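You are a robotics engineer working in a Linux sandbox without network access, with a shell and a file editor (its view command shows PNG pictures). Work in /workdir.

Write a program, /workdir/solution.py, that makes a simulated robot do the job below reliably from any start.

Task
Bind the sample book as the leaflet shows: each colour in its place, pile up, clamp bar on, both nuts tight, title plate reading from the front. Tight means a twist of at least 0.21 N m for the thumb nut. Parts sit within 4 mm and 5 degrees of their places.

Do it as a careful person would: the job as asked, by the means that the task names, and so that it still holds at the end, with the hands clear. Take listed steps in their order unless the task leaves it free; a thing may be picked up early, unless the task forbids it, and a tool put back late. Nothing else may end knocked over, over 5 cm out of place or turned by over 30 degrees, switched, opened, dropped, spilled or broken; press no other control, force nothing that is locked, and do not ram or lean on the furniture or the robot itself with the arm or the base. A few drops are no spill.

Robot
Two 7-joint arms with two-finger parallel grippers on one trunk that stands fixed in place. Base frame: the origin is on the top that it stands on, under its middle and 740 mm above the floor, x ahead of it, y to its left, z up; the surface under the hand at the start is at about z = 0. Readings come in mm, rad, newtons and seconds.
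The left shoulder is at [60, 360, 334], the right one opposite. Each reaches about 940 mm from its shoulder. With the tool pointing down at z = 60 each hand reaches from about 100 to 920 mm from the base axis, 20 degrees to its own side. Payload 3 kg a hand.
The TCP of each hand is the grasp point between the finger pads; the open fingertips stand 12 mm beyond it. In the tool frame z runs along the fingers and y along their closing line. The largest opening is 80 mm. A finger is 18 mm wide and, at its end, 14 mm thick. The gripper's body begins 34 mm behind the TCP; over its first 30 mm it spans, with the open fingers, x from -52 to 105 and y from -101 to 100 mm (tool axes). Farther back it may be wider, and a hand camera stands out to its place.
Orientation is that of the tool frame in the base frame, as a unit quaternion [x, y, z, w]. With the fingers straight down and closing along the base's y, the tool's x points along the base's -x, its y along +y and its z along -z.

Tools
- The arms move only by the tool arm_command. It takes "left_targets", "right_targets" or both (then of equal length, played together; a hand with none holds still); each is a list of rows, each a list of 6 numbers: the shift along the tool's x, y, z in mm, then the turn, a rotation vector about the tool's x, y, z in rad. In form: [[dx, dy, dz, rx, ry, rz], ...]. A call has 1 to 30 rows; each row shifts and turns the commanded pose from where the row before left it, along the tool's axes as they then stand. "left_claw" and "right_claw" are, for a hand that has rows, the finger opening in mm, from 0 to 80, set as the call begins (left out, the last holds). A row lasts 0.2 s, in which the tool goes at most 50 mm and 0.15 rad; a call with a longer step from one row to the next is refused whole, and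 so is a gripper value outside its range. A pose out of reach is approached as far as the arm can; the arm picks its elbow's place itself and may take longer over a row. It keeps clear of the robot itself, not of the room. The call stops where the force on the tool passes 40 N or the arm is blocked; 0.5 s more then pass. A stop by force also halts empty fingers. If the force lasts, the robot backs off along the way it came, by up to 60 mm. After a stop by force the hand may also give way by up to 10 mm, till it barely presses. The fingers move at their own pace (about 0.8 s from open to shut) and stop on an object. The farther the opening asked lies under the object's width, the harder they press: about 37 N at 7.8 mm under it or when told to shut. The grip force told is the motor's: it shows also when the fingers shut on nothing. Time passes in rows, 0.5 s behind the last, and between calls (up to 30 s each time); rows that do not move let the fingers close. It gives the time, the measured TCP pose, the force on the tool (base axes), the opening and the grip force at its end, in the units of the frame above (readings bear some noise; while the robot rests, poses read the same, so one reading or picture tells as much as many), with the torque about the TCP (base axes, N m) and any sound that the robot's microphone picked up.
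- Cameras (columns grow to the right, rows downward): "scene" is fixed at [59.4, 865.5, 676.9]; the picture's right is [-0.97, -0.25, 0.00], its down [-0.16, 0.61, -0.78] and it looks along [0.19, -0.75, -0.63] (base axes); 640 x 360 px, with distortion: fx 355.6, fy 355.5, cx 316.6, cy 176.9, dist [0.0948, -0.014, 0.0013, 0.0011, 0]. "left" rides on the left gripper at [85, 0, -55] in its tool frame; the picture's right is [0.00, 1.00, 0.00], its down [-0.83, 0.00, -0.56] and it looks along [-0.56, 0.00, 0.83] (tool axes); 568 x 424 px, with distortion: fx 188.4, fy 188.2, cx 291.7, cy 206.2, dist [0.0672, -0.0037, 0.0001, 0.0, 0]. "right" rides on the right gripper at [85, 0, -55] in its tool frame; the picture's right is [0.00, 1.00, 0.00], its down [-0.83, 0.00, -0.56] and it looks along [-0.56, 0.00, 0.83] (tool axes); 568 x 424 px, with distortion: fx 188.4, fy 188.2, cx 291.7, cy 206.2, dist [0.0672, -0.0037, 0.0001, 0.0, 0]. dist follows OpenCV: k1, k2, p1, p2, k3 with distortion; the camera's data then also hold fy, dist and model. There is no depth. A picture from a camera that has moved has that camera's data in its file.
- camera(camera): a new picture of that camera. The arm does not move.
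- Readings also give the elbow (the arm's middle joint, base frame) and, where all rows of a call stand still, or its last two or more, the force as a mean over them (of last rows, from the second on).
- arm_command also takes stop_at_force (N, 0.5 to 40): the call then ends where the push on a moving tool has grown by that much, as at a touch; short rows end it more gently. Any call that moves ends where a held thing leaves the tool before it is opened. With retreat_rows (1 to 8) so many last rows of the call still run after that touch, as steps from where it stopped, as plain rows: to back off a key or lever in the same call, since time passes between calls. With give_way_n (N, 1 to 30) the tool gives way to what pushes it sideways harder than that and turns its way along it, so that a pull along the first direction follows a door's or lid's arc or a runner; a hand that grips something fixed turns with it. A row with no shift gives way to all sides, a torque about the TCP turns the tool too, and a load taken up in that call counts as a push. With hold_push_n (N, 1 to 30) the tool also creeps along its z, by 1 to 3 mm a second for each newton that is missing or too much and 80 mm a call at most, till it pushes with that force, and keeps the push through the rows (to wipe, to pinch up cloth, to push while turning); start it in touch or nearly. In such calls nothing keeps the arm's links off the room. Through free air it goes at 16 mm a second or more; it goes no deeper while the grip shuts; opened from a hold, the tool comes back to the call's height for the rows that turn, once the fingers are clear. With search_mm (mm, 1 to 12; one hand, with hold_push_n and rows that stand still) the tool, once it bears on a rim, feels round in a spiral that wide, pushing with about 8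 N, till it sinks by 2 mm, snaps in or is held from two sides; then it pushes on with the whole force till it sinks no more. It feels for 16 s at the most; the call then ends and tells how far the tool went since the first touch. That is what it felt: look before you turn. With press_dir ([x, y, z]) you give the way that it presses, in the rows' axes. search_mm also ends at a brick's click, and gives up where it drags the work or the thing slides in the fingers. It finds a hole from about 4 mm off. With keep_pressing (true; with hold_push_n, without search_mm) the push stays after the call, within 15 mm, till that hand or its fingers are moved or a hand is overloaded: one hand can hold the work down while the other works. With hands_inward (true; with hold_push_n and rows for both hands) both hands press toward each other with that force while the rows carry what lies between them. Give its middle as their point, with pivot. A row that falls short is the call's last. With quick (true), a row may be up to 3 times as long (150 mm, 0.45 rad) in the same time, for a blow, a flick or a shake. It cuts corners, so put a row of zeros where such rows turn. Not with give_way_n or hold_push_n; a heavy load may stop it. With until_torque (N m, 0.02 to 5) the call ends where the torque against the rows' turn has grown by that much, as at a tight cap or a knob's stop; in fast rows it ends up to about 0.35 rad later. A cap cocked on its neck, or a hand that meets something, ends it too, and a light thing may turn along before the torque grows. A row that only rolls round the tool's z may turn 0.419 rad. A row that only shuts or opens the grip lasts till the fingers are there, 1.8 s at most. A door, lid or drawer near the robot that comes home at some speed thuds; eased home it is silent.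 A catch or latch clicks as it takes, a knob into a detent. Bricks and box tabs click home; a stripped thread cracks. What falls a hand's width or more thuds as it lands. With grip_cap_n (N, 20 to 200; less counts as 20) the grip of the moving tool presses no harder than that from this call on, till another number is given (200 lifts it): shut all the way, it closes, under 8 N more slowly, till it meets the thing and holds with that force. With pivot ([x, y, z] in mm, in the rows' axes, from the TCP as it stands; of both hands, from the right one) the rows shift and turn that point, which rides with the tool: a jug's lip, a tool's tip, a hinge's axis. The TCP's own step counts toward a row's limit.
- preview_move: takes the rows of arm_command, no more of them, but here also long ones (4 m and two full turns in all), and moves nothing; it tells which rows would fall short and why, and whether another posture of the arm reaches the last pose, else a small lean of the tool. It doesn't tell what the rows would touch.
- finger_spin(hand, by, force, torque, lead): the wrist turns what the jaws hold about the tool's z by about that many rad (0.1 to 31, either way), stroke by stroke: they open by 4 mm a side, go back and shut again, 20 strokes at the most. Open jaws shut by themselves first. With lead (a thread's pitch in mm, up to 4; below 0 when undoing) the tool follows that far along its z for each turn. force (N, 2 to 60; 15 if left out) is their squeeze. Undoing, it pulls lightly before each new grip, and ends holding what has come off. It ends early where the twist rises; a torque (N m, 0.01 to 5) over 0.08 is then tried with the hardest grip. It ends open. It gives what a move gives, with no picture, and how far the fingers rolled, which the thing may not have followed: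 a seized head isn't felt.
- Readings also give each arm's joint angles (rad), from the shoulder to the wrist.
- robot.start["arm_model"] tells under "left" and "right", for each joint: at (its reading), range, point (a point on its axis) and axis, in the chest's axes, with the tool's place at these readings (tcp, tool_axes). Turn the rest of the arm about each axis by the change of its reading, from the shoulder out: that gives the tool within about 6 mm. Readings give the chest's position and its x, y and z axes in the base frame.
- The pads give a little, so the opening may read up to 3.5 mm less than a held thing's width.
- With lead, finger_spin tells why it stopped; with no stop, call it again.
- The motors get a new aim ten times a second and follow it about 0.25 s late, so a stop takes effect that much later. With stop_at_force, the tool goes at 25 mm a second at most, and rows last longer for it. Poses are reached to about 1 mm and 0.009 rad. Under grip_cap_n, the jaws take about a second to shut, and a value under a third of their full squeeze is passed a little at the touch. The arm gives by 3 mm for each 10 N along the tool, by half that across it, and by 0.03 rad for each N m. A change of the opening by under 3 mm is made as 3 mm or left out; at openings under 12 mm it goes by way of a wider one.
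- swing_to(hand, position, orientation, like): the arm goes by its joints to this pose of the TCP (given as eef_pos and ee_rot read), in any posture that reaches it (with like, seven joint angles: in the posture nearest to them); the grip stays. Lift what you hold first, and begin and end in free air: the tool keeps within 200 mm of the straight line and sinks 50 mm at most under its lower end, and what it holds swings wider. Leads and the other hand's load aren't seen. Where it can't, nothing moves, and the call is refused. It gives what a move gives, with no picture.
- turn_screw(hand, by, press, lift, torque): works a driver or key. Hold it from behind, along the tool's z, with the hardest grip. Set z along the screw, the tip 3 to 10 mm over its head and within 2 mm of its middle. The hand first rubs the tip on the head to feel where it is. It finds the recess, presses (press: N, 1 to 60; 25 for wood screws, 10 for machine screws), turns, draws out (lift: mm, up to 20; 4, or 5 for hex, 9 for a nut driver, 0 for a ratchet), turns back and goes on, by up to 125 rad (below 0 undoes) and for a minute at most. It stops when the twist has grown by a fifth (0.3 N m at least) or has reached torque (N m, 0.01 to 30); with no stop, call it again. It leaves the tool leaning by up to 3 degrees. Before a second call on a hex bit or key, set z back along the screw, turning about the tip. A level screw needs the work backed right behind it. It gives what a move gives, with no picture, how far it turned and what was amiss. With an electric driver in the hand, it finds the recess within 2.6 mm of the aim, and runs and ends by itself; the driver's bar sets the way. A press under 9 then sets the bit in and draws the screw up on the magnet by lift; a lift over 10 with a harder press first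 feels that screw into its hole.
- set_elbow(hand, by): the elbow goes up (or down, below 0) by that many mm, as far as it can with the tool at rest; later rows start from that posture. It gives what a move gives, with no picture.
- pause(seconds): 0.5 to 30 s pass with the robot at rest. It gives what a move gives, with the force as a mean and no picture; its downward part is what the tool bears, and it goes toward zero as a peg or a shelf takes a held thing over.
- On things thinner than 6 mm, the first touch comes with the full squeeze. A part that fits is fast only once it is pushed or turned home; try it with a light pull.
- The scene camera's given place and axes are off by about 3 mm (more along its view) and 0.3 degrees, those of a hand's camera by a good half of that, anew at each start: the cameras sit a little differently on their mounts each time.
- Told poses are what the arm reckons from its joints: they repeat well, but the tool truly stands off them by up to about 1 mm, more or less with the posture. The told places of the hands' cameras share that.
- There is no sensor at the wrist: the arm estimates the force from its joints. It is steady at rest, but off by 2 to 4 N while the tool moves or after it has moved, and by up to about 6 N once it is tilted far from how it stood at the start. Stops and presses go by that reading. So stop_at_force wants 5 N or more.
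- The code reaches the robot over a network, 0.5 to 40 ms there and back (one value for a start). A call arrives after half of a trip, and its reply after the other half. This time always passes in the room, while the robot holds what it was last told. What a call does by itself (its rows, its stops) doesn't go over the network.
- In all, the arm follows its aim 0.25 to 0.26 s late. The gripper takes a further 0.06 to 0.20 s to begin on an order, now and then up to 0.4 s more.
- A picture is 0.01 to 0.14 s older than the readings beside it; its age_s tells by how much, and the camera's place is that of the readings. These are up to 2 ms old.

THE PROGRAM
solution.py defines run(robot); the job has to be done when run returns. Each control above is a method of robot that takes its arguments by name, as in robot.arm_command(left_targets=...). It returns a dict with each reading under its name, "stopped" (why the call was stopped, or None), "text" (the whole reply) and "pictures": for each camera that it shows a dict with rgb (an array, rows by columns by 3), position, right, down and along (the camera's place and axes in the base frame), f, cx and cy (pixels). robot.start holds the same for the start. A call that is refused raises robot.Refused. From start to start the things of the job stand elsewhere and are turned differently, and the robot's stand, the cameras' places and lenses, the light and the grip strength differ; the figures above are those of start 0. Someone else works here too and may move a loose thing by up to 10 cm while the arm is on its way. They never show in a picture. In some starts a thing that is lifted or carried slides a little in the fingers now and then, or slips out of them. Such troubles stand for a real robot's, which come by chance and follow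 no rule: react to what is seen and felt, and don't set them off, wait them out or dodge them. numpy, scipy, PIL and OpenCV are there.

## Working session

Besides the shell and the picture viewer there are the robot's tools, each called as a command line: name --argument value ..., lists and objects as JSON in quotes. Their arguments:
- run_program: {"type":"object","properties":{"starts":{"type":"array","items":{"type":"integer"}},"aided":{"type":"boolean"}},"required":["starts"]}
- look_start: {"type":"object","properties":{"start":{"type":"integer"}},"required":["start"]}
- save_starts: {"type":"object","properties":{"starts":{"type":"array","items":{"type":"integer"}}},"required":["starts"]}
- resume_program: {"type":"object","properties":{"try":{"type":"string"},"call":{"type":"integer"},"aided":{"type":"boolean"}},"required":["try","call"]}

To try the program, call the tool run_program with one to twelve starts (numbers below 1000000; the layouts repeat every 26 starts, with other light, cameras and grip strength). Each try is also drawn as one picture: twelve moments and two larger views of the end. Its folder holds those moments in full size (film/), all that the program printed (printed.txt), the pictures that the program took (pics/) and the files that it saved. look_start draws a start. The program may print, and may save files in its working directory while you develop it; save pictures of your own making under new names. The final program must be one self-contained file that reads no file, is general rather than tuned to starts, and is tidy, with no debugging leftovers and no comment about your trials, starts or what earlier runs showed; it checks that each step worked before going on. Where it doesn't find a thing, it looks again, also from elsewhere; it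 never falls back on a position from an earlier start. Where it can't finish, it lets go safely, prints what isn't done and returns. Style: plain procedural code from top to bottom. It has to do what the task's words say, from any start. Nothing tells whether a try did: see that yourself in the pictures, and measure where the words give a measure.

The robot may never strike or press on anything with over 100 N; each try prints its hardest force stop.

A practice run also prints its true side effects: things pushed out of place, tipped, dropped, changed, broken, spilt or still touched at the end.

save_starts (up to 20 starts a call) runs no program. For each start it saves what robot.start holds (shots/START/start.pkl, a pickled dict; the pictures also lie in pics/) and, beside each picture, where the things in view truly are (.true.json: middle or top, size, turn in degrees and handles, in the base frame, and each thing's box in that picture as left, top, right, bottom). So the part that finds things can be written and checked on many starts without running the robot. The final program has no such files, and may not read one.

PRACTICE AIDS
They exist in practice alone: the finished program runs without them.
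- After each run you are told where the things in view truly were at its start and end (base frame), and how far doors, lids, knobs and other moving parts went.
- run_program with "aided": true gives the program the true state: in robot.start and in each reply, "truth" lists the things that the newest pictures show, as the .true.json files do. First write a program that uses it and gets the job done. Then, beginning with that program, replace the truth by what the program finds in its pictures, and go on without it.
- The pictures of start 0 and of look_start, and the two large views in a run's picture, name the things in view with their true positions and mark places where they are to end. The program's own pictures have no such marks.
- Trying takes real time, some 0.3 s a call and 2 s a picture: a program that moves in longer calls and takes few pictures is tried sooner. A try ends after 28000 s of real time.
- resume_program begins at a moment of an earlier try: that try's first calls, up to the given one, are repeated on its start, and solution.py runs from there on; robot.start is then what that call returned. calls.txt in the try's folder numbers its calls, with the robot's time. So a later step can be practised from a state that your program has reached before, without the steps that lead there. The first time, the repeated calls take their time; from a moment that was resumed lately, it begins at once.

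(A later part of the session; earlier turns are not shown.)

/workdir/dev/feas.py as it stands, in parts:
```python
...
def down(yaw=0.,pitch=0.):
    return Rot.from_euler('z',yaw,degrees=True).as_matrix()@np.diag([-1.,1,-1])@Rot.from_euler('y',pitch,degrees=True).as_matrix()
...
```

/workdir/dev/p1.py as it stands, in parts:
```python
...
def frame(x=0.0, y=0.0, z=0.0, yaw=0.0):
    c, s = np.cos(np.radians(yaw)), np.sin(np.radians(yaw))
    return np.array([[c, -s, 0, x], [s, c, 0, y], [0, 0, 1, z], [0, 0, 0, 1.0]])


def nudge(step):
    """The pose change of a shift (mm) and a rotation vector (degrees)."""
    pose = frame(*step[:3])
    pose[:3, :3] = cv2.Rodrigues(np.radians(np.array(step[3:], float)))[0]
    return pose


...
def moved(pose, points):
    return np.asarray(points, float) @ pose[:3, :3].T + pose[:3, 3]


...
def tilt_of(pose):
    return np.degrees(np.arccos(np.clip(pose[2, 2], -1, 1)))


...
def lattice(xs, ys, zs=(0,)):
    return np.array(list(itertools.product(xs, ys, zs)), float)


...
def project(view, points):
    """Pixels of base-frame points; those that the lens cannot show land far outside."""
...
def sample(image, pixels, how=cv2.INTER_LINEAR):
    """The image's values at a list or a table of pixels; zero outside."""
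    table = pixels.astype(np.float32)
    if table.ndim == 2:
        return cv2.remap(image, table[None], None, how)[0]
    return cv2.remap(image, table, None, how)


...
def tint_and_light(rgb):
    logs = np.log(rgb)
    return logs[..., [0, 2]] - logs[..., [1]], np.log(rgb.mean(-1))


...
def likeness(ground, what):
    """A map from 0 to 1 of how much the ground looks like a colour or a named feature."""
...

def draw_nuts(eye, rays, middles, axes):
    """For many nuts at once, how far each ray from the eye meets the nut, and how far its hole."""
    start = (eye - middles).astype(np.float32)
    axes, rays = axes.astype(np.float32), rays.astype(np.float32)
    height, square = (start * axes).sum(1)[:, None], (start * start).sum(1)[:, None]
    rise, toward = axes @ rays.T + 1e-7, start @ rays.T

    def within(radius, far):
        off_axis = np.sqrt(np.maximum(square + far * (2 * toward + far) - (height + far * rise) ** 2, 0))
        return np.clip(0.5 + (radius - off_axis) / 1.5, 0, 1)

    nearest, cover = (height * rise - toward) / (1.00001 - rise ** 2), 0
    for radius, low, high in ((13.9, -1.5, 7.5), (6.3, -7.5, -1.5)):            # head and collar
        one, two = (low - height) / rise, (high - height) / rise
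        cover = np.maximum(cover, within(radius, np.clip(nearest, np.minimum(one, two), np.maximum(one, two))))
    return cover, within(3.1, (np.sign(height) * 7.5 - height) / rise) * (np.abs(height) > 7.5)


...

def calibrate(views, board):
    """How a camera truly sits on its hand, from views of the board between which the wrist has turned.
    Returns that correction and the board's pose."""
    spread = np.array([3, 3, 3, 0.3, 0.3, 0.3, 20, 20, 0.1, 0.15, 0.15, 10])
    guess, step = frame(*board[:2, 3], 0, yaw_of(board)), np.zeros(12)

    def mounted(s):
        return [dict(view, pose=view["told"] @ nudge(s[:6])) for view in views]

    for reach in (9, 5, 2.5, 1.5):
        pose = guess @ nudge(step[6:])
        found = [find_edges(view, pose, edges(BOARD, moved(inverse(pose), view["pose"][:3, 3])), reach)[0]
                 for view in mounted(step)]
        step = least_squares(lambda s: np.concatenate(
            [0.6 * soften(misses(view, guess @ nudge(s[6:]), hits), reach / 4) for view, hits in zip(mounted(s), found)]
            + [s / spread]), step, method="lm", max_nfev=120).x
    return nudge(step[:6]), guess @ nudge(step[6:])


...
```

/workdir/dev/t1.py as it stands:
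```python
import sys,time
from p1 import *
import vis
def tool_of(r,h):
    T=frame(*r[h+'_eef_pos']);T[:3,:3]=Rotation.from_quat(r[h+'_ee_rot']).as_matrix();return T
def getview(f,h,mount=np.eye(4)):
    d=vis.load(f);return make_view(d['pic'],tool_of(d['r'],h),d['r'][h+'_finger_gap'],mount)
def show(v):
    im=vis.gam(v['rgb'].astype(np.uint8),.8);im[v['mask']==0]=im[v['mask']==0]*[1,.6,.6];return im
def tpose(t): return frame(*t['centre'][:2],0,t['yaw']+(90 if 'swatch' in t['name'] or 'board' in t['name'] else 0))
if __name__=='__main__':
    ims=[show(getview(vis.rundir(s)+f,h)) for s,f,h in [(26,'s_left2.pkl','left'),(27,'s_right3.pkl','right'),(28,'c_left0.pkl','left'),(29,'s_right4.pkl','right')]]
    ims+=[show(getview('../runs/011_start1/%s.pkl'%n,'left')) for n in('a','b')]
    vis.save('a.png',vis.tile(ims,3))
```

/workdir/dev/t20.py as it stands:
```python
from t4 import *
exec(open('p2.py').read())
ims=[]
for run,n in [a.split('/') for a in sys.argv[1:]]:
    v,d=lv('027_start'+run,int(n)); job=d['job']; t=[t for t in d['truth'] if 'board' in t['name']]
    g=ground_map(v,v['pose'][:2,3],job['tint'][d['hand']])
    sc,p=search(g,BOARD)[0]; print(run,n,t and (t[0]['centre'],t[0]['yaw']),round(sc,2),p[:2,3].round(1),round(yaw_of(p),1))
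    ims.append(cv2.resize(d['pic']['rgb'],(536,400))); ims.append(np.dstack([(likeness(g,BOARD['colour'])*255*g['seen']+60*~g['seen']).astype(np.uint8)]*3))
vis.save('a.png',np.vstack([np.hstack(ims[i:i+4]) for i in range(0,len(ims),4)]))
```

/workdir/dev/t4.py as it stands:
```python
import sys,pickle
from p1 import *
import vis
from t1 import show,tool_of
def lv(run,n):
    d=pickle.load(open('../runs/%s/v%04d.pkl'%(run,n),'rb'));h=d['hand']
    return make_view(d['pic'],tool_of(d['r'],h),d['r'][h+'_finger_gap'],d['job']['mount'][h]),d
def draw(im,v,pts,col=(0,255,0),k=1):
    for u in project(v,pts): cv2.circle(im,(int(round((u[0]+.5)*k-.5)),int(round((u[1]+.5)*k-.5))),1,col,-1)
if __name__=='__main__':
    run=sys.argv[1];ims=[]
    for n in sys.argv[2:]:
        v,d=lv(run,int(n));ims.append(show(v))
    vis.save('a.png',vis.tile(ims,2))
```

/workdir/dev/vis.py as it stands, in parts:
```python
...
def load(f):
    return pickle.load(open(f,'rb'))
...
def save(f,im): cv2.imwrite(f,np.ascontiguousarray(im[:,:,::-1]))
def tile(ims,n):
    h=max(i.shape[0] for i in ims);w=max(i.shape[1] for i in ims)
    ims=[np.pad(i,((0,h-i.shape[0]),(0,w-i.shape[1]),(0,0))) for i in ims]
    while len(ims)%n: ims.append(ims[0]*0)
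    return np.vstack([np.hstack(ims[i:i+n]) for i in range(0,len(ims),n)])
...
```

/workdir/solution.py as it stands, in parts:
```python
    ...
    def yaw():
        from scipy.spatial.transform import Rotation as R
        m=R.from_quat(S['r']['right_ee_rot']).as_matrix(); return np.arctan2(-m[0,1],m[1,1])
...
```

```bash
cd /workdir; cat runs/028_start75/log.txt | cut -c1-330
```

```text
start nut [428.0, 29.0, 73.0] -124.0 board [339.0, 85.0, 39.0] -90.0 rel -34.0 z 85.2
{'name': 'thumb nut', 'centre': [428.0, 29.0, 73.0], 'size': [28.0, 28.0, 15.0], 'yaw': -124.0, 'tilt': 0, 'foot_top_z': [66.0, 81.0]}
 grip 22.1 26.9 idle 0.01 fz [0.7, -1.0, 1.3]
stopped in row 6 (right hand): the torque grew by the amount asked; the commanded pose is now the measured one -0.27/25.5
first nut [428.0, 29.0, 73.0] -167.0 board [339.0, 85.0, 39.0] -90.0 rel -77.0 z 83.9
 grip 22.0 26.9 idle 0.07 fz [-1.2, 0.5, 0.1]
-0.05/26.3 -0.07/25.8 0.19/25.5 0.31/25.5 0.47/25.5 0.31/26.3 0.29/26.9 0.16/27.2 0.08/27.4 0.07/27.4 0.00/27.2 -0.07/26.9
slow nut [427.0, 28.0, 73.0] -177.0 board [339.0, 85.0, 39.0] -90.0 rel -87.0 z 84.9
 grip 22.3 27.4 idle 0.03 fz [-2.3, -1.8, 1.1]
0.00/27.2 -0.05/26.9 -0.01/26.3 -0.02/25.5 0.35/25.5 0.24/26.3 0.13/26.6 0.27/27.2 0.18/27.4 0.13/27.4 0.10/27.2 -0.06/26.9
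slow nut [428.0, 28.0, 73.0] -177.0 board [339.0, 85.0, 39.0] -90.0 rel -87.0 z 84.1
 grip 22.0 27.4 idle -0.05 fz [0.0, -0.2, 2.6]
0.00/27.2 -0.07/26.9 -0.13/26.3 -0.11/25.8 0.33/25.5 0.34/26.0 0.18/26.6 0.23/26.9 0.14/27.4 0.15/27.4 0.10/27.2 -0.01/26.9
slow nut [428.0, 28.0, 73.0] -178.0 board [340.0, 85.0, 39.0] -90.0 rel -88.0 z 84.9
 grip 21.7 27.4 idle -0.02 fz [-0.5, -0.8, -1.7]
0.17/27.4
medium nut [425.0, 27.0, 73.0] -180.0 board [338.0, 86.0, 39.0] -91.0 rel -89.0 z 83.7
 grip 21.4 27.4 idle -0.03 fz [-1.2, -1.2, 0.5]
-0.01/27.4
medium nut [427.0, 28.0, 73.0] -180.0 board [340.0, 86.0, 39.0] -91.0 rel -89.0 z 83.7
 grip 22.4 27.4 idle 0.0 fz [-2.5, -0.9, -0.9]
0.02/27.4
medium nut [427.0, 28.0, 73.0] 180.0 board [340.0, 86.0, 39.0] -91.0 rel 271.0 z 84.8
 grip 21.7 27.4 idle 0.03 fz [-2.0, -1.7, -0.2]
0.08/25.5
fast nut [425.0, 28.0, 73.0] 176.0 board [339.0, 89.0, 39.0] -92.0 rel 268.0 z 84.6
 grip 22.4 27.2 idle 0.15 fz [-1.2, 0.2, 0.1]
-0.26/25.5
fast nut [428.0, 30.0, 73.0] 176.0 board [342.0, 91.0, 39.0] -92.0 rel 268.0 z 84.4
 grip 21.6 27.2 idle 0.01 fz [0.8, -0.8, 0.6]
-0.31/25.5
fast nut [428.0, 29.0, 73.0] 175.0 board [343.0, 90.0, 39.0] -93.0 rel 268.0 z 84.3
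 grip 22.3 27.2 idle 0.11 fz [0.0, -1.2, 0.4]
clock: 1361.7
left_eef_pos: [250.8, 713.5, 341.8]
left_ee_rot: [-0.513, 0.858, 0.003, -0.002]
left_wrist_force: [2.0, 0.1, -1.6]
left_mean force: [2.03, 0.03, -1.59]
left_ft_torque: [-0.03, 0.01, 0.09]
left_finger_gap: 79.8
left_grip_force: 0.1
left_joint angles: [-0.23, -0.634, -0.75, 2.487, -0.457, 1.189, 0.386]
left_elbow: [-88.1, 383.3, 624.1]
right_eef_pos: [427.4, 30.5, 84.7]
right_ee_rot: [0.79, -0.613, 0.0, 0.0]
right_wrist_force: [-0.8, -0.3, -1.2]
right_mean force: [-0.78, -0.4, -1.06]
right_ft_torque: [0.12, -0.11, 0.05]
right_finger_gap: 42.8
right_grip_force: 0.0
right_joint angles: [0.297, 0.452, 0.485, 2.251, -0.417, 0.524, -0.716]
right_elbow: [243.0, -263.9, 587.0]
chest position: [0.0, -0.1, 334.0]
chest axes: [[1.0, 0.0, 0.0], [0.0, 1.0, 0.0], [0.0, 0.0, 1.0]]
fingers rolled: 1.047
strokes: 2
stopped: the twist at the wrist rose to the torque asked for
spin nut [428.0, 29.0, 73.0] 175.0 board [343.0, 91.0, 39.0] -93.0 rel 268.0 z 84.7
 grip 21.7 27.2 idle 0.05 fz [-2.1, -0.7, -0.6]
0.15 stopped in row 2 (right hand): the torque grew by the amount asked; the commanded pose is now the measured one -0.01/27.2
 grip 22.5 27.2 idle 0.08 fz [1.0, 1.0, -1.8]
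0.2 stopped in row 2 (right hand): the torque grew by the amount asked; the commanded pose is now the measured one -0.04/27.2
 grip 22.1 27.2 idle -0.03 fz [0.0, 0.8, -0.5]
0.25 stopped in row 13 (right hand): the torque grew by the amount asked; the commanded pose is now the measured one 0.13/25.5
 grip 21.8 27.2 idle 0.06 fz [0.0, 0.1, 1.8]
0.3 stopped in row 13 (right hand): the torque grew by the amount asked; the commanded pose is now the measured one 0.04/25.5
 grip 21.5 27.2 idle 0.04 fz [-0.8, 0.0, -0.8]
0.35 None -0.04/27.4
 grip 21.7 27.2 idle 0.09 fz [-0.8, -0.1, 0.0]
0.4 stopped in row 13 (right hand): the torque grew by the amount asked; the commanded pose is now the measured one 0.22/25.5
probe nut [427.0, 28.0, 73.0] 174.0 board [343.0, 90.0, 39.0] -93.0 rel 267.0 z 84.8
 grip 21.3 27.2 idle 0.04 fz [-2.6, 0.0, -1.1]
pre nut [428.0, 29.0, 73.0] 174.0 board [343.0, 90.0, 39.0] -93.0 rel 267.0 z 84.3
undo -0.07/27.4 -0.01/27.4 -0.14/26.9 0.08/26.6 0.04/25.8 -0.32/25.5 -0.19/26.0 -0.29/26.6 -0.16/26.9 -0.16/27.4
undone nut [428.0, 29.0, 73.0] 175.0 board [343.0, 90.0, 39.0] -93.0 rel 268.0 z 84.5
122 0.06/27.2 0.07/27.2 0.07/27.2 nut [428.0, 29.0, 73.0] 175.0 board [343.0, 90.0, 39.0] -93.0 rel 268.0 z 84.5
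119 0.09/26.9 0.06/26.9 0.00/26.9 nut [428.0, 29.0, 73.0] 175.0 board [343.0, 90.0, 39.0] -93.0 rel 268.0 z 84.5
115 0.10/26.6 0.05/26.6 0.07/26.3 nut [428.0, 29.0, 73.0] 175.0 board [343.0, 90.0, 39.0] -93.0 rel 268.0 z 84.4
112 -0.05/26.3 -0.08/26.0 -0.12/26.0 nut [428.0, 29.0, 73.0] 175.0 board [343.0, 90.0, 39.0] -93.0 rel 268.0 z 84.4
109 -0.09/25.8 -0.12/25.5 0.16/25.5 nut [428.0, 29.0, 73.0] 175.0 board [343.0, 90.0, 39.0] -93.0 rel 268.0 z 84.4
106 0.25/25.5 0.34/25.5 0.39/25.5 nut [428.0, 29.0, 73.0] 175.0 board [343.0, 90.0, 39.0] -93.0 rel 268.0 z 84.4
102 0.31/25.8 0.32/25.8 0.35/26.0 nut [428.0, 29.0, 73.0] 174.0 board [343.0, 90.0, 39.0] -93.0 rel 267.0 z 84.3
99 0.28/26.0 0.36/26.3 0.30/26.3 nut [428.0, 29.0, 73.0] 174.0 board [343.0, 90.0, 39.0] -93.0 rel 267.0 z 84.3
95 0.25/26.6 0.29/26.6 0.26/26.6 nut [428.0, 28.0, 73.0] 173.0 board [343.0, 90.0, 39.0] -93.0 rel 266.0 z 84.3
91 0.18/26.9 0.19/26.9 0.19/26.9 nut [428.0, 28.0, 73.0] 173.0 board [343.0, 90.0, 39.0] -93.0 rel 266.0 z 84.4
88 0.13/27.2 0.20/27.2 0.17/27.2 nut [427.0, 28.0, 73.0] 173.0 board [343.0, 90.0, 39.0] -93.0 rel 266.0 z 84.3
84 0.17/27.4 0.16/27.4 0.19/27.4 nut [427.0, 28.0, 73.0] 173.0 board [343.0, 90.0, 39.0] -93.0 rel 266.0 z 84.5
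81 0.13/27.4 0.11/27.4 0.14/27.4 nut [427.0, 28.0, 73.0] 173.0 board [343.0, 90.0, 39.0] -93.0 rel 266.0 z 84.7
77 0.13/27.4 0.15/27.4 0.13/27.2 nut [427.0, 28.0, 73.0] 173.0 board [343.0, 90.0, 39.0] -93.0 rel 266.0 z 84.9
74 0.13/27.2 0.12/27.2 0.12/26.9 nut [427.0, 28.0, 73.0] 173.0 board [343.0, 90.0, 39.0] -93.0 rel 266.0 z 85.0
70 0.04/26.9 0.10/26.9 0.11/26.6 nut [427.0, 28.0, 73.0] 172.0 board [343.0, 90.0, 39.0] -93.0 rel 265.0 z 85.0
67 0.07/26.6 -0.02/26.6 -0.10/26.3 nut [427.0, 28.0, 73.0] 173.0 board [343.0, 90.0, 39.0] -93.0 rel 266.0 z 85.0
63 -0.11/26.0 -0.02/26.0 -0.08/25.8 nut [427.0, 28.0, 73.0] 173.0 board [343.0, 90.0, 39.0] -93.0 rel 266.0 z 85.0
61 -0.12/25.5 0.10/25.5 0.11/25.5 nut [427.0, 28.0, 73.0] 173.0 board [343.0, 90.0, 39.0] -93.0 rel 266.0 z 85.0
57 0.22/25.5 0.32/25.5 0.38/25.8 nut [427.0, 28.0, 73.0] 172.0 board [343.0, 90.0, 39.0] -93.0 rel 265.0 z 84.9
54 0.26/25.8 0.31/26.0 0.19/26.0 nut [427.0, 28.0, 73.0] 172.0 board [343.0, 90.0, 39.0] -93.0 rel 265.0 z 84.9
50 0.24/26.3 0.30/26.3 0.28/26.6 nut [426.0, 28.0, 73.0] 171.0 board [342.0, 90.0, 39.0] -94.0 rel 265.0 z 85.0
```

```bash
cd /workdir
for d in runs/026_* runs/027_*; do echo -n "$d: "; awk '/^>fit_part/{p=$2" "$3; n++} /^ *take -> \(/{t++} /held thing left/{printf "[%s take#%d %s] ",p,t,$4} /INJECTED/{printf "inj "} END{print " parts",n,"takes",t}' $d/log.txt; done
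```

```text
runs/026_start52: [black swatch take#10 (404.70,110.30,125.90)] [first nut take#13 (303.30,-120.20,103.00)] [second nut take#14 (248.00,712.60,340.10)]  parts 14 takes 16
runs/026_start53:  parts 14 takes 14
runs/026_start54:  parts 13 takes 13
runs/027_start57: inj inj inj inj inj inj  parts 14 takes 20
runs/027_start58: inj inj [first nut take#15 (386.50,412.70,75.20)] inj [title plate take#19 (354.30,-415.90,53.70)]  parts 14 takes 20
runs/027_start61: [beige swatch take#7 (452.50,-211.20,124.80)] inj [black swatch take#14 (317.30,86.30,113.50)] inj  parts 11 takes 17
runs/027_start63: [second nut take#13 (341.30,-304.10,66.70)]  parts 13 takes 13
runs/027_start67: [yellow swatch take#10 (157.20,-12.40,89.20)]  parts 14 takes 18
runs/027_start68:  parts 14 takes 16
runs/027_start69: inj inj inj inj inj [second nut take#20 (429.60,144.60,81.60)] inj  parts 14 takes 49
runs/027_start73: [orange swatch take#5 (455.50,544.60,84.00)] [orange swatch take#6 (455.40,409.60,125.50)] inj inj [title plate take#19 (396.80,-115.70,95.00)]  parts 14 takes 20
runs/027_start74: inj inj  parts 13 takes 18
runs/027_start75: inj [first nut take#14 (428.40,29.20,78.50)] [first nut take#18 (189.20,95.40,87.50)]  parts 13 takes 55
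runs/027_start77: inj inj inj inj  parts 11 takes 14
runs/027_start80: inj inj inj inj inj  parts 11 takes 17
```

```bash
cd /workdir/dev; export OMP_NUM_THREADS=1; grep -n "board False" ../runs/027_*/log.txt | awk -F: '{print $1}' | uniq -c; python3 t20.py 69/1501 69/1523 61/118 68/244 69/230 69/1482
```

```text
      1 ../runs/027_start61/log.txt
      1 ../runs/027_start67/log.txt
      1 ../runs/027_start68/log.txt
     29 ../runs/027_start69/log.txt
      8 ../runs/027_start75/log.txt
69 1501 ([360.0, 114.0, 39.0], -98.0) 0.41 [327.9  75.3] -7.2
69 1523 ([360.0, 114.0, 39.0], -98.0) 0.45 [294.3 168.1] 40.8
61 118 ([340.0, 85.0, 39.0], -90.0) 0.45 [283.2  68.9] -45.4
68 244 ([340.0, 85.0, 39.0], -90.0) 0.45 [344.8  85.5] -0.2
69 230 ([340.0, 85.0, 39.0], -90.0) 0.41 [474.8  93. ] 6.5
69 1482 ([360.0, 114.0, 39.0], -98.0) 0.47 [358.  112.8] -8.8
```

View /workdir/dev/a.png

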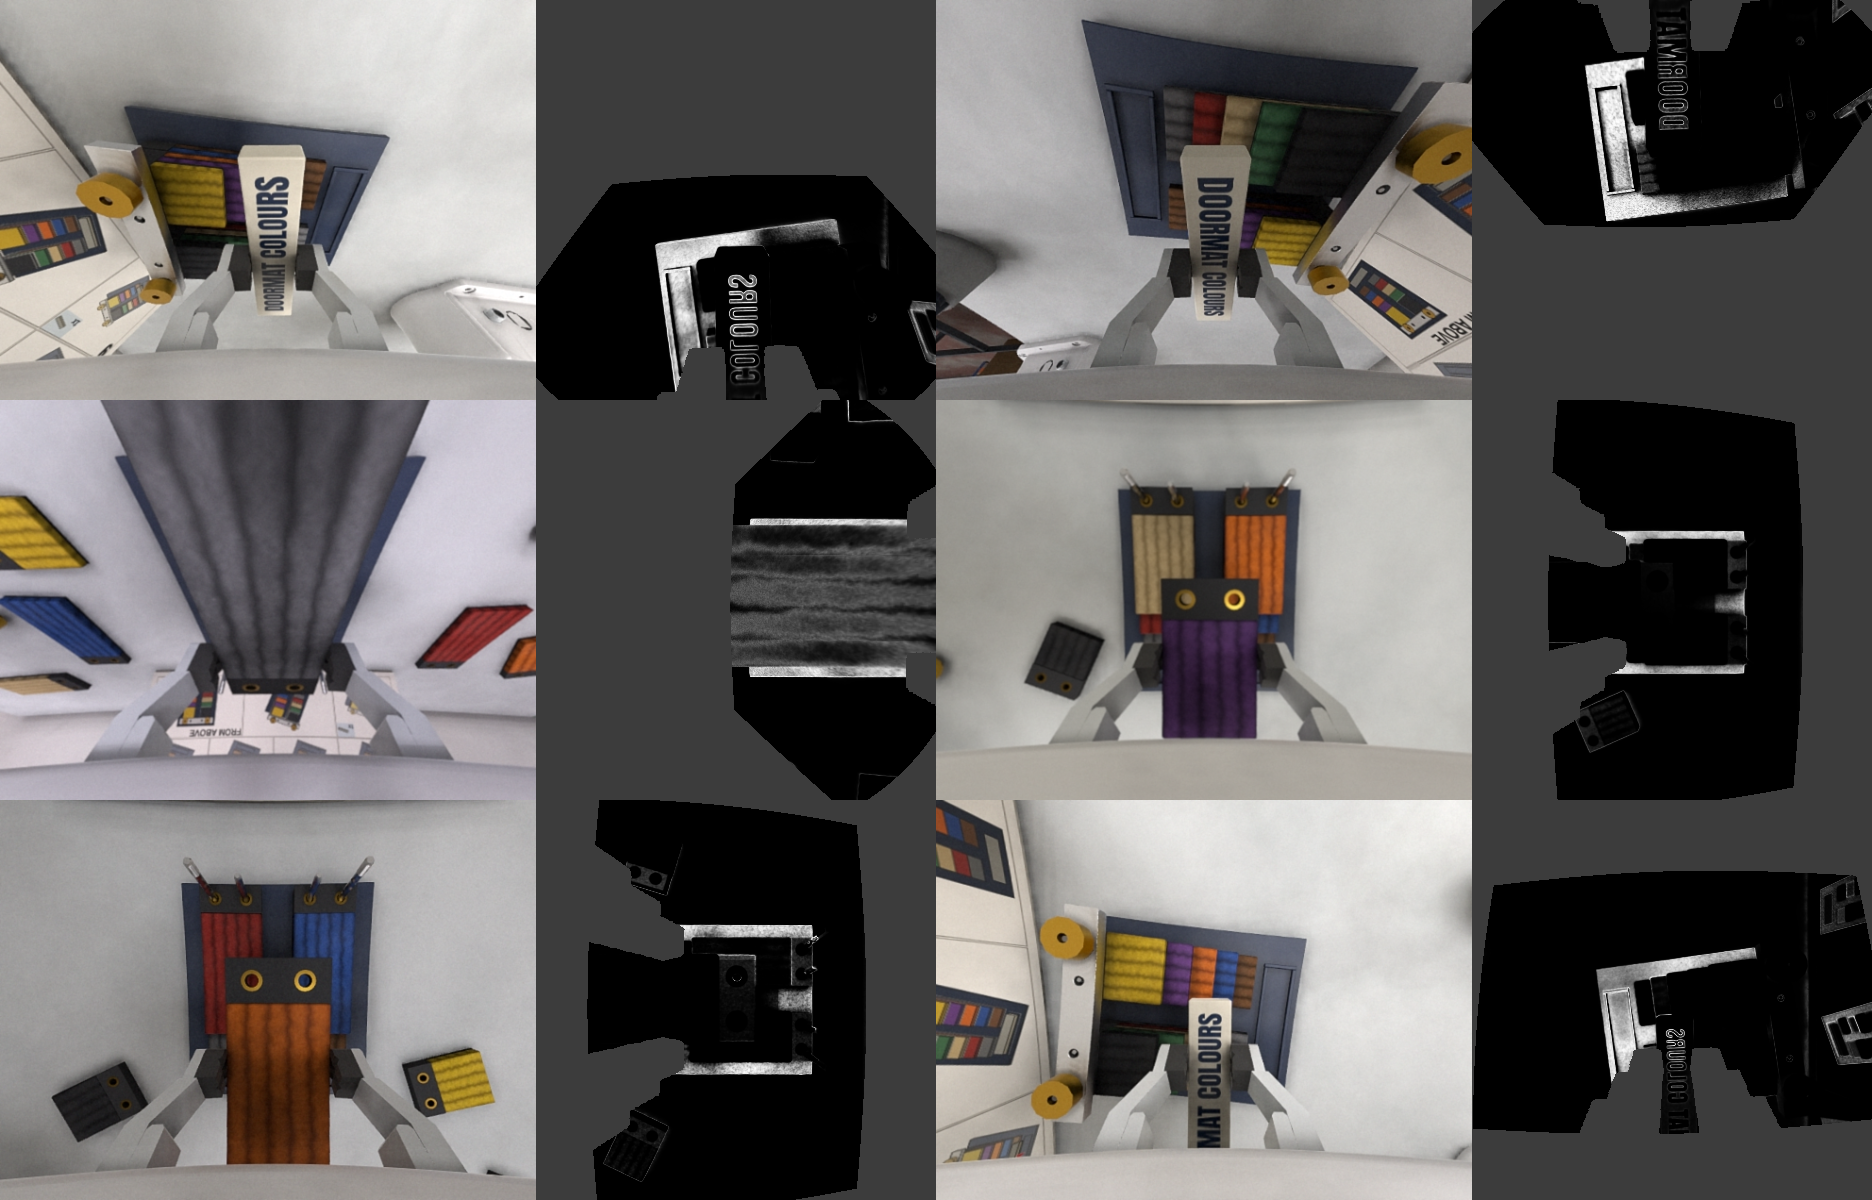

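```bash
cd /workdir/dev; export OMP_NUM_THREADS=1; python3 - <<'EOF'
s=open('p1.py').read()
a=s.index('def draw_nuts'); b=s.index('def calibrate')
new='''def resting_nut(x, y, floor, yaw, tilt):
    """The pose of a nut that lies on a level floor with its middle over x, y, tipped toward yaw."""
    sin, cos = np.sin(np.radians(tilt)), np.cos(np.radians(tilt))
    rise = max(6.3 * abs(sin) + 7.5 * cos, 13.4 * abs(sin) + 1.5 * cos, 13.4 * abs(sin) - 7.5 * cos)
    return frame(x, y, floor + rise, yaw) @ nudge([0, 0, 0, 0, tilt, 0]) @ frame(z=-7.5)


def draw_nuts(eye, rays, middles, axes):
    """For many nuts at once: which rays from the eye meet the nut, and which its hole."""
    start, axes, rays = (each.astype(np.float32) for each in (eye - middles, axes, rays))
    height, square = (start * axes).sum(1)[:, None], (start * start).sum(1)[:, None]
    rise, toward = axes @ rays.T + 1e-7, start @ rays.T

    def within(radius, far):
        off_axis = np.sqrt(np.maximum(square + far * (2 * toward + far) - (height + far * rise) ** 2, 0))
        return np.clip(0.5 + (radius - off_axis) / 1.5, 0, 1)

    nearest, cover = (height * rise - toward) / (1.00001 - rise ** 2), 0
    for radius, low, high in ((13.8, -1.5, 7.5), (6.3, -7.5, -1.5)):            # head and collar
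        one, two = (low - height) / rise, (high - height) / rise
        cover = np.maximum(cover, within(radius, np.clip(nearest, np.minimum(one, two), np.maximum(one, two))))
    return cover, within(3.1, (np.sign(height) * 7.5 - height) / rise) * (np.abs(height) > 7.5)


def fit_nut(view, tint, near):
    """How a nut may lie near an upright pose: upright, tipped, on its rim or upside down.
    Returns (how well it matches, pose) for each of these."""
    eye, middle = view["pose"][:3, 3], moved(near, [0, 0, 7.5])
    steps = np.arange(-27, 28, 1.5)
    points = middle + np.dstack(np.meshgrid(steps, steps)) @ np.linalg.svd((middle - eye)[None])[2][1:]
    pixels = project(view, points)
    hue, light = tint_and_light(sample(view["rgb"], pixels) + 1)
    brass = likeness(dict(hue=hue - tint.astype(np.float32), light=light), "brass")
    disc = cv2.getStructuringElement(cv2.MORPH_ELLIPSE, (7, 7))
    filled = cv2.morphologyEx(brass, cv2.MORPH_CLOSE, disc)
    hole = np.maximum(filled - brass, filled * np.clip(2 * cv2.morphologyEx(light, cv2.MORPH_BLACKHAT, disc) - 0.4, 0, 1))
    seen = (sample(view["mask"], pixels, cv2.INTER_NEAREST) > 0) & (np.linalg.norm(points - middle, axis=2) < 27)
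    rays, filled, hole = points[seen] - eye, filled[seen], hole[seen]
    rays /= np.linalg.norm(rays, axis=1, keepdims=True)
    if filled.sum() < 120:
        return []
    sight, found = filled @ rays, []
    for tilt in (0, 38, 90, 180):
        poses = np.array([resting_nut(0, 0, near[2, 3], yaw, tilt) for yaw in (range(0, 360, 12) if tilt % 180 else (0,))])
        rise = moved(poses[0], [0, 0, 7.5])[2]
        middles = np.tile(eye + sight * (rise + 2 * poses[0, 2, 2] - eye[2]) / sight[2] - [0, 0, 2 * poses[0, 2, 2]], (len(poses), 1))
        for scale in (2.5, 1.5, 1, 0.5, 0.25):
            trials = (middles[:, None] + scale * lattice((-1, 0, 1), (-1, 0, 1))).reshape(-1, 3)
            cover, bore = draw_nuts(eye, rays, trials, np.repeat(poses[:, :3, 2], 9, 0))
            scores = 1 - ((cover - filled) ** 2 + 3 * (bore - hole) ** 2).sum(1).reshape(-1, 9) / max(filled.sum(), 250)
            middles = trials.reshape(-1, 9, 3)[np.arange(len(poses)), scores.argmax(1)]
        best = scores.max(1).argmax()
        found.append((float(scores.max()), frame(*middles[best, :2]) @ poses[best]))
    return found


'''
open('p1.py','w').write(s[:a]+new+s[b:])
EOF
cat > t19.py <<'EOF'
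# fit_nut against truth
import glob,time,os
from t4 import *
rng=np.random.default_rng(1)
C=pickle.load(open('cache/nc.pkl','rb'))
for run,n,c,tilt,dist in C:
    if c[2]>16 and len(sys.argv)<2: continue
    if c[2]<=16 and len(sys.argv)>1: continue
    v,d=lv(run,n)
    if sample(v['mask'],project(v,c[None]),cv2.INTER_NEAREST)[0]==0 or c[2]>80: continue
    floor=0 if c[2]<=16 else c[2]-moved(resting_nut(0,0,0,0,tilt),[0,0,7.5])[2]
    t0=time.time();g=frame(*(c[:2]+rng.normal(size=2)*3),floor)
    F=fit_nut(v,d['job']['tint'][d['hand']],g)
    th=np.degrees(np.arccos((v['pose'][2,3]-c[2])/np.linalg.norm(v['pose'][:3,3]-c)))
    if not F: print(run[-2:],n,'none',tilt,int(dist));continue
    s,p=max(F,key=lambda f:f[0]); e=moved(p,[0,0,7.5])-c
    print(run[-2:],'%4d d%3d th%2d z%2d tilt %3d -> %3d'%(n,dist,th,c[2],tilt,round(tilt_of(p))),' '.join('%.2f'%f[0] for f in F),e[:2].round(1),'BAD' if abs(tilt_of(p)-tilt)>10 else '')
print(time.time()-t0)
EOF
python3 t19.py | sort -k8,8n -k3,3 | cut -c1-80 | head -150
```

```text
Traceback (most recent call last):
  File "/workdir/dev/t19.py", line 13, in <module>
    F=fit_nut(v,d['job']['tint'][d['hand']],g)
  File "/workdir/dev/p1.py", line 491, in fit_nut
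    brass = likeness(dict(hue=hue - tint.astype(np.float32), light=light), "brass")
  File "/workdir/dev/p1.py", line 216, in likeness
    size = int(13 / ground["step"]) | 1
                    ~~~~~~^^^^^^^^
KeyError: 'step'
```

```bash
cd /workdir/dev; export OMP_NUM_THREADS=1; sed -i 's/light=light), "brass")/light=light, step=1.5), "brass")/' p1.py; python3 t19.py > /tmp/o.txt; wc -l /tmp/o.txt; grep -c "tilt   0" /tmp/o.txt; grep -v "tilt   0 ->   0" /tmp/o.txt | cut -c1-80 | head -70; grep "tilt   0 ->   0" /tmp/o.txt | shuf -n 25 --random-source=p1.py
```

```text
51 /tmp/o.txt
27
57  680 d262 th 4 z 8 tilt 180 -> 180 0.94 0.87 0.59 0.95 [-0.4 -0.4] 
57  683 d157 th32 z 8 tilt 180 -> 180 0.77 0.72 0.64 0.82 [-0.4 -0.7] 
58  555 d275 th14 z 8 tilt 180 -> 180 0.93 0.88 0.65 0.96 [ 1.2 -0.5] 
58  558 d156 th32 z 8 tilt 180 -> 180 0.70 0.62 0.59 0.80 [ 1.3 -0.2] 
58 1195 d260 th 8 z 8 tilt 180 -> 180 0.98 0.89 0.55 0.99 [ 0.7 -0.6] 
58 1201 d159 th31 z 8 tilt 180 -> 180 0.79 0.74 0.68 0.94 [ 0.2 -0.5] 
63  547 d279 th 1 z10 tilt  38 ->  38 0.88 0.95 0.56 0.89 [ 0.2 -0.5] 
63  553 d156 th31 z10 tilt  38 ->  38 0.67 0.95 0.81 0.74 [0.1 0.6] 
63  559 d275 th 1 z10 tilt  38 ->  38 0.87 0.95 0.56 0.88 [ 0.6 -0.4] 
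63  568 d156 th32 z10 tilt  38 ->  38 0.67 0.94 0.81 0.74 [-0.3  0.2] 
63  574 d278 th 1 z10 tilt  38 ->  38 0.88 0.94 0.56 0.89 [-0.2 -0.6] 
63  583 d152 th33 z10 tilt  38 ->  38 0.66 0.95 0.79 0.73 [0.1 0.7] 
73  685 d159 th17 z 8 tilt   0 -> 180 0.87 0.85 0.76 0.88 [1.6 1. ] BAD
74  765 d154 th32 z10 tilt  38 ->  38 0.67 0.80 0.59 0.64 [-0.7 -1.4] 
74  786 d153 th32 z13 tilt  90 ->  90 0.69 0.74 0.92 0.72 [-0.2 -1.9] 
74  806 d151 th32 z13 tilt  90 ->  90 0.47 0.61 0.75 0.51 [4.8 0.9] 
74  811 d273 th 0 z13 tilt  90 ->  90 0.34 0.42 0.85 0.39 [-0.9  0.4] 
74  814 d291 th19 z13 tilt  90 ->  90 0.41 0.65 0.85 0.47 [-1.6 -1.1] 
74  820 d151 th34 z13 tilt  90 ->  90 0.50 0.67 0.80 0.55 [-0.4 -1.3] 
74  825 d275 th 0 z13 tilt  90 ->  90 0.34 0.40 0.86 0.38 [-0.4 -0.6] 
74  835 d151 th32 z13 tilt  90 ->  90 0.49 0.66 0.79 0.54 [-0.  -1.1] 
74 1009 d149 th31 z13 tilt  90 ->  90 0.37 0.55 0.83 0.47 [-0.5 -0.8] 
74 1014 d272 th 1 z13 tilt  90 ->  90 0.38 0.45 0.85 0.41 [-0.2 -0.7] 
74 1017 d290 th19 z13 tilt  90 ->  90 0.44 0.69 0.85 0.50 [-0.9 -0.3] 
0.09302759170532227
67  604 d156 th33 z 8 tilt   0 ->   0 0.98 0.86 0.74 0.82 [0.6 0.2] 
68  408 d157 th32 z 8 tilt   0 ->   0 0.98 0.87 0.71 0.82 [0.7 0.5] 
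58  543 d157 th31 z 8 tilt   0 ->   0 0.96 0.87 0.69 0.79 [ 0.5 -0.6] 
58  526 d158 th23 z 8 tilt   0 ->   0 0.97 0.89 0.69 0.86 [0.8 0.1] 
73  465 d155 th32 z 8 tilt   0 ->   0 0.98 0.87 0.71 0.83 [0.1 0.7] 
63  389 d158 th32 z 8 tilt   0 ->   0 0.98 0.88 0.73 0.82 [-0.2  0.6] 
74  483 d265 th52 z 8 tilt   0 ->   0 0.99 0.95 0.91 0.94 [-0.8  0.4] 
74  629 d157 th32 z 8 tilt   0 ->   0 0.98 0.87 0.71 0.83 [-0.5 -0.4] 
75 1093 d156 th32 z 8 tilt   0 ->   0 0.97 0.87 0.71 0.81 [0.4 0.7] 
68  647 d156 th32 z 8 tilt   0 ->   0 0.98 0.84 0.70 0.83 [0.7 0.2] 
67  420 d156 th32 z 8 tilt   0 ->   0 0.98 0.89 0.71 0.82 [-0.8  0.3] 
58 1175 d156 th32 z 8 tilt   0 ->   0 0.96 0.86 0.69 0.80 [-0.4 -0.2] 
63  370 d158 th24 z 8 tilt   0 ->   0 0.97 0.88 0.72 0.88 [ 0.  -0.2] 
73  701 d157 th33 z 8 tilt   0 ->   0 0.98 0.85 0.72 0.83 [ 0.9 -0.6] 
69  625 d155 th32 z 8 tilt   0 ->   0 0.98 0.86 0.71 0.82 [0.7 0.2] 
63  532 d157 th32 z 8 tilt   0 ->   0 0.98 0.88 0.75 0.84 [ 0.  -0.3] 
69 1022 d157 th34 z 8 tilt   0 ->   0 0.98 0.86 0.72 0.82 [-0.3  0.2] 
75  597 d157 th31 z 8 tilt   0 ->   0 0.98 0.88 0.72 0.82 [-0.   0.7] 
75 1077 d161 th18 z 8 tilt   0 ->   0 0.92 0.87 0.75 0.90 [0.5 0.6] 
74  474 d157 th32 z 8 tilt   0 ->   0 0.97 0.85 0.71 0.84 [ 0.1 -1.2] 
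74  458 d158 th39 z 8 tilt   0 ->   0 0.97 0.83 0.74 0.82 [ 0.4 -1.8] 
57  504 d156 th32 z 8 tilt   0 ->   0 0.97 0.85 0.73 0.86 [ 0.7 -0.3] 
75 1112 d155 th32 z 8 tilt   0 ->   0 0.97 0.88 0.70 0.81 [0.5 0.7] 
68  628 d158 th40 z 8 tilt   0 ->   0 0.98 0.83 0.75 0.82 [ 1.2 -0.1] 
57  660 d157 th33 z 8 tilt   0 ->   0 0.98 0.87 0.72 0.82 [-0.7 -1.5] 
```

```bash
cd /workdir/dev; export OMP_NUM_THREADS=1; cat > t21.py <<'EOF'
from t4 import *
C=pickle.load(open('cache/nc.pkl','rb')); ims=[]
for a in sys.argv[1:]:
    run,n=a.split('/'); c=[x for x in C if x[0].endswith(run) and x[1]==int(n)][0]
    v,d=lv(c[0],c[1]); u=project(v,c[2][None])[0]
    crop=cv2.getRectSubPix(d['pic']['rgb'],(70,70),tuple(map(float,u)))
    hue,light=tint_and_light(cv2.GaussianBlur(crop.astype(np.float32),(0,0),.6)+1)
    b=likeness(dict(hue=hue-d['job']['tint'][d['hand']].astype(np.float32),light=light,step=1.5),'brass')
    x=cv2.resize(np.vstack([crop,np.dstack([(b*255).astype(np.uint8)]*3)]),None,fx=3,fy=3,interpolation=cv2.INTER_CUBIC)
    cv2.putText(x,a+' %d'%c[3],(2,12),0,.45,(0,155,0),1);ims.append(x)
vis.save('a.png',vis.tile(ims,7))
EOF
python3 t21.py 73/685 75/1077 57/683 58/558 58/1201 74/806 74/765; python3 t19.py board | cut -c1-80 | head -60
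```

```text
57  521 d270 th 3 z19 tilt   0 ->   0 0.97 0.93 0.54 0.95 [ 0.1 -0.4] 
57  527 d154 th34 z19 tilt   0 ->   0 0.83 0.71 0.67 0.68 [ 0.1 -1.5] 
58  583 d219 th43 z63 tilt   0 ->  38 0.38 0.41 0.38 0.38 [-9.6 11.2] BAD
58  586 d225 th45 z63 tilt   0 ->  38 0.24 0.30 0.26 0.22 [-4.4 18. ] BAD
58  589 d197 th37 z63 tilt   0 ->  38 0.33 0.37 0.31 0.34 [-13.5   4.3] BAD
58  595 d157 th31 z63 tilt   0 ->   0 0.28 0.28 0.19 0.26 [-0.2  0.7] 
58  603 d152 th30 z63 tilt   0 ->  38 0.22 0.27 0.18 0.23 [-13.7   3.3] BAD
58  606 d151 th30 z63 tilt   0 ->  38 0.21 0.26 0.16 0.22 [-13.3   4.3] BAD
58  707 d251 th35 z63 tilt   0 ->  38 0.26 0.29 0.22 0.28 [-11.2  10.3] BAD
58  750 d251 th35 z63 tilt   0 ->  38 0.27 0.29 0.22 0.28 [-10.9  10.9] BAD
58  820 d250 th36 z63 tilt   0 ->  38 0.28 0.31 0.23 0.29 [-10.6  10.4] BAD
73  485 d247 th 7 z29 tilt  16 ->   0 0.67 0.67 0.37 0.64 [-1.7 -1. ] BAD
73  488 d166 th31 z29 tilt  16 ->   0 0.45 0.41 0.31 0.40 [-0.7 -1.4] BAD
73  491 d252 th 5 z29 tilt  16 ->  38 0.67 0.67 0.37 0.64 [-1.2 -5.6] BAD
74  652 d254 th10 z30 tilt  38 ->  38 0.90 0.91 0.57 0.85 [-1.2 -0.6] 
74  655 d247 th10 z30 tilt  38 ->  38 0.84 0.86 0.49 0.79 [-2.7 -2.2] 
74  658 d247 th10 z30 tilt  38 ->  38 0.90 0.91 0.55 0.85 [-2.1 -1.7] 
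74  721 d152 th57 z30 tilt  38 ->  38 0.31 0.59 0.48 0.29 [-0.4  0.6] 
74  741 d152 th35 z30 tilt  38 ->  38 0.82 0.86 0.66 0.65 [-1.3 -2.3] 
74  744 d160 th33 z30 tilt  38 ->  38 0.84 0.91 0.68 0.67 [-0.8 -0.7] 
0.11273741722106934
```

View /workdir/dev/a.png

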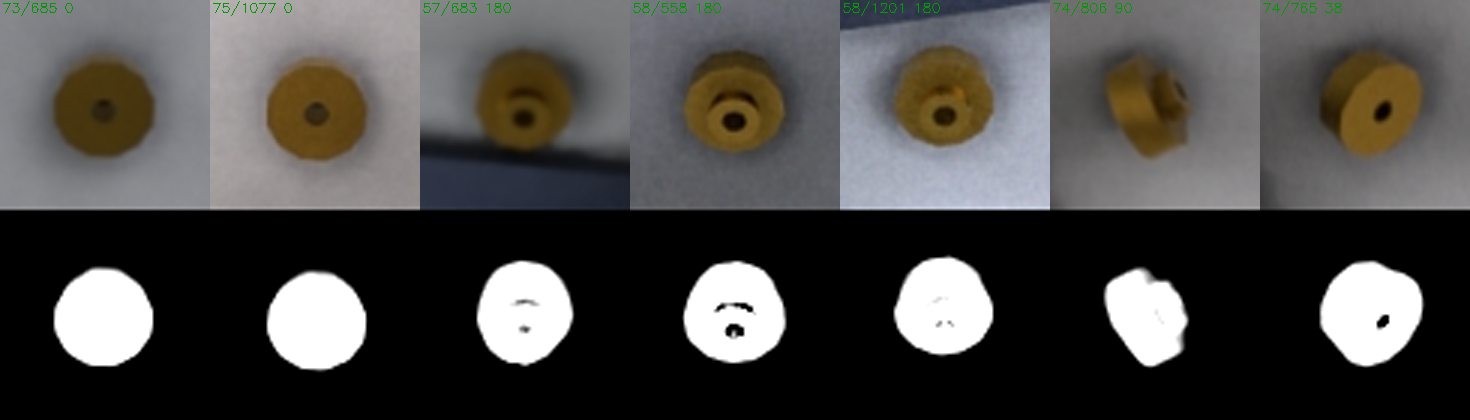

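```bash
cd /workdir/dev; export OMP_NUM_THREADS=1; cat > t22.py <<'EOF'
from t4 import *
import p1,inspect
C=pickle.load(open('cache/nc.pkl','rb')); rng=np.random.default_rng(1); S=[]
for run,n,c,tilt,dist in C:
    if c[2]>20: continue
    v,d=lv(run,n)
    if sample(v['mask'],project(v,c[None]),cv2.INTER_NEAREST)[0]==0: continue
    th=np.degrees(np.arccos((v['pose'][2,3]-c[2])/np.linalg.norm(v['pose'][:3,3]-c)))
    S.append((run[-2:]+'/%d'%n,v,d['job']['tint'][d['hand']],frame(*(c[:2]+rng.normal(size=2)*3),0 if c[2]<16 else 10),tilt,th,c))
src=inspect.getsource(p1.fit_nut); dn=inspect.getsource(p1.draw_nuts)
old=[l for l in src.split('\n') if l.strip().startswith('hole =')][0]
V={'base':old,
'sat':'    hole = filled * np.clip(cv2.morphologyEx(hue[..., 1], cv2.MORPH_TOPHAT, disc) / 0.3 - 0.3, 0, 1)',
'sat.5':'    hole = filled * np.clip(cv2.morphologyEx(hue[..., 1], cv2.MORPH_TOPHAT, disc) / 0.5 - 0.3, 0, 1)',
'rg':'    warmth = sample(view["rgb"], pixels) @ np.float32([1, 0, -1]); hole = filled * np.clip(1.5 - 2 * warmth / cv2.morphologyEx(warmth, cv2.MORPH_CLOSE, disc).clip(1), 0, 1)',
'rg2':'    warmth = sample(view["rgb"], pixels) @ np.float32([1, 0, -1]); hole = filled * np.clip(2 - 2.7 * warmth / cv2.morphologyEx(warmth, cv2.MORPH_CLOSE, disc).clip(1), 0, 1)',
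}
for k,line in V.items():
  for R in ('13.8','14.4'):
    g=dict(vars(p1)); exec(dn.replace('13.8',R),g); exec(src.replace(old,line),g); M=[]
    for name,v,tint,near,tilt,th,c in S:
        F=g['fit_nut'](v,tint,near); i=[0,38,90,180].index(tilt); sc=[f[0] for f in F]
        M.append((sc[i]-max(sc[:i]+sc[i+1:]),sc[i],th,tilt,name))
    w=sorted(m for m in M if m[2]>15)[:5]
    print(k,R,'minscore %.2f'%min(m[1] for m in M),'steep min %.2f'%min(m[0] for m in M if m[2]<=15),' '.join('%s:%d@%d %.2f'%(m[4],m[3],m[2],m[0]) for m in w))
EOF
python3 t22.py
```

```text
base 13.8 minscore 0.77 steep min 0.01 73/685:0@17 0.00 75/1077:0@18 0.02 74/483:0@52 0.02 57/683:180@32 0.04 58/526:0@23 0.08
base 14.4 minscore 0.74 steep min -0.03 73/685:0@17 -0.04 75/1077:0@18 -0.03 74/483:0@52 0.02 63/370:0@24 0.04 58/526:0@23 0.05
sat 13.8 minscore 0.62 steep min -0.12 57/683:180@32 -0.25 58/558:180@32 -0.16 58/1201:180@31 -0.12 58/526:0@23 -0.06 75/1112:0@32 -0.03
sat 14.4 minscore 0.60 steep min -0.10 57/683:180@32 -0.20 58/558:180@32 -0.12 58/526:0@23 -0.10 74/474:0@32 -0.09 58/1201:180@31 -0.09
sat.5 13.8 minscore 0.66 steep min -0.07 57/683:180@32 -0.24 58/558:180@32 -0.15 58/1201:180@31 -0.12 58/526:0@23 -0.03 63/370:0@24 -0.02
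sat.5 14.4 minscore 0.65 steep min -0.08 57/683:180@32 -0.19 58/558:180@32 -0.11 58/1201:180@31 -0.09 58/526:0@23 -0.08 74/474:0@32 -0.07
rg 13.8 minscore 0.86 steep min -0.01 73/685:0@17 -0.01 75/1077:0@18 0.02 57/683:180@32 0.02 74/483:0@52 0.02 63/370:0@24 0.03
rg 14.4 minscore 0.80 steep min -0.06 73/685:0@17 -0.05 75/1077:0@18 -0.03 63/370:0@24 -0.02 57/504:0@32 -0.00 58/526:0@23 0.00
rg2 13.8 minscore 0.86 steep min -0.00 73/685:0@17 -0.00 74/483:0@52 0.02 57/683:180@32 0.03 75/1077:0@18 0.03 63/370:0@24 0.05
rg2 14.4 minscore 0.81 steep min -0.05 73/685:0@17 -0.05 75/1077:0@18 -0.01 63/370:0@24 -0.01 57/504:0@32 0.01 58/526:0@23 0.02
```

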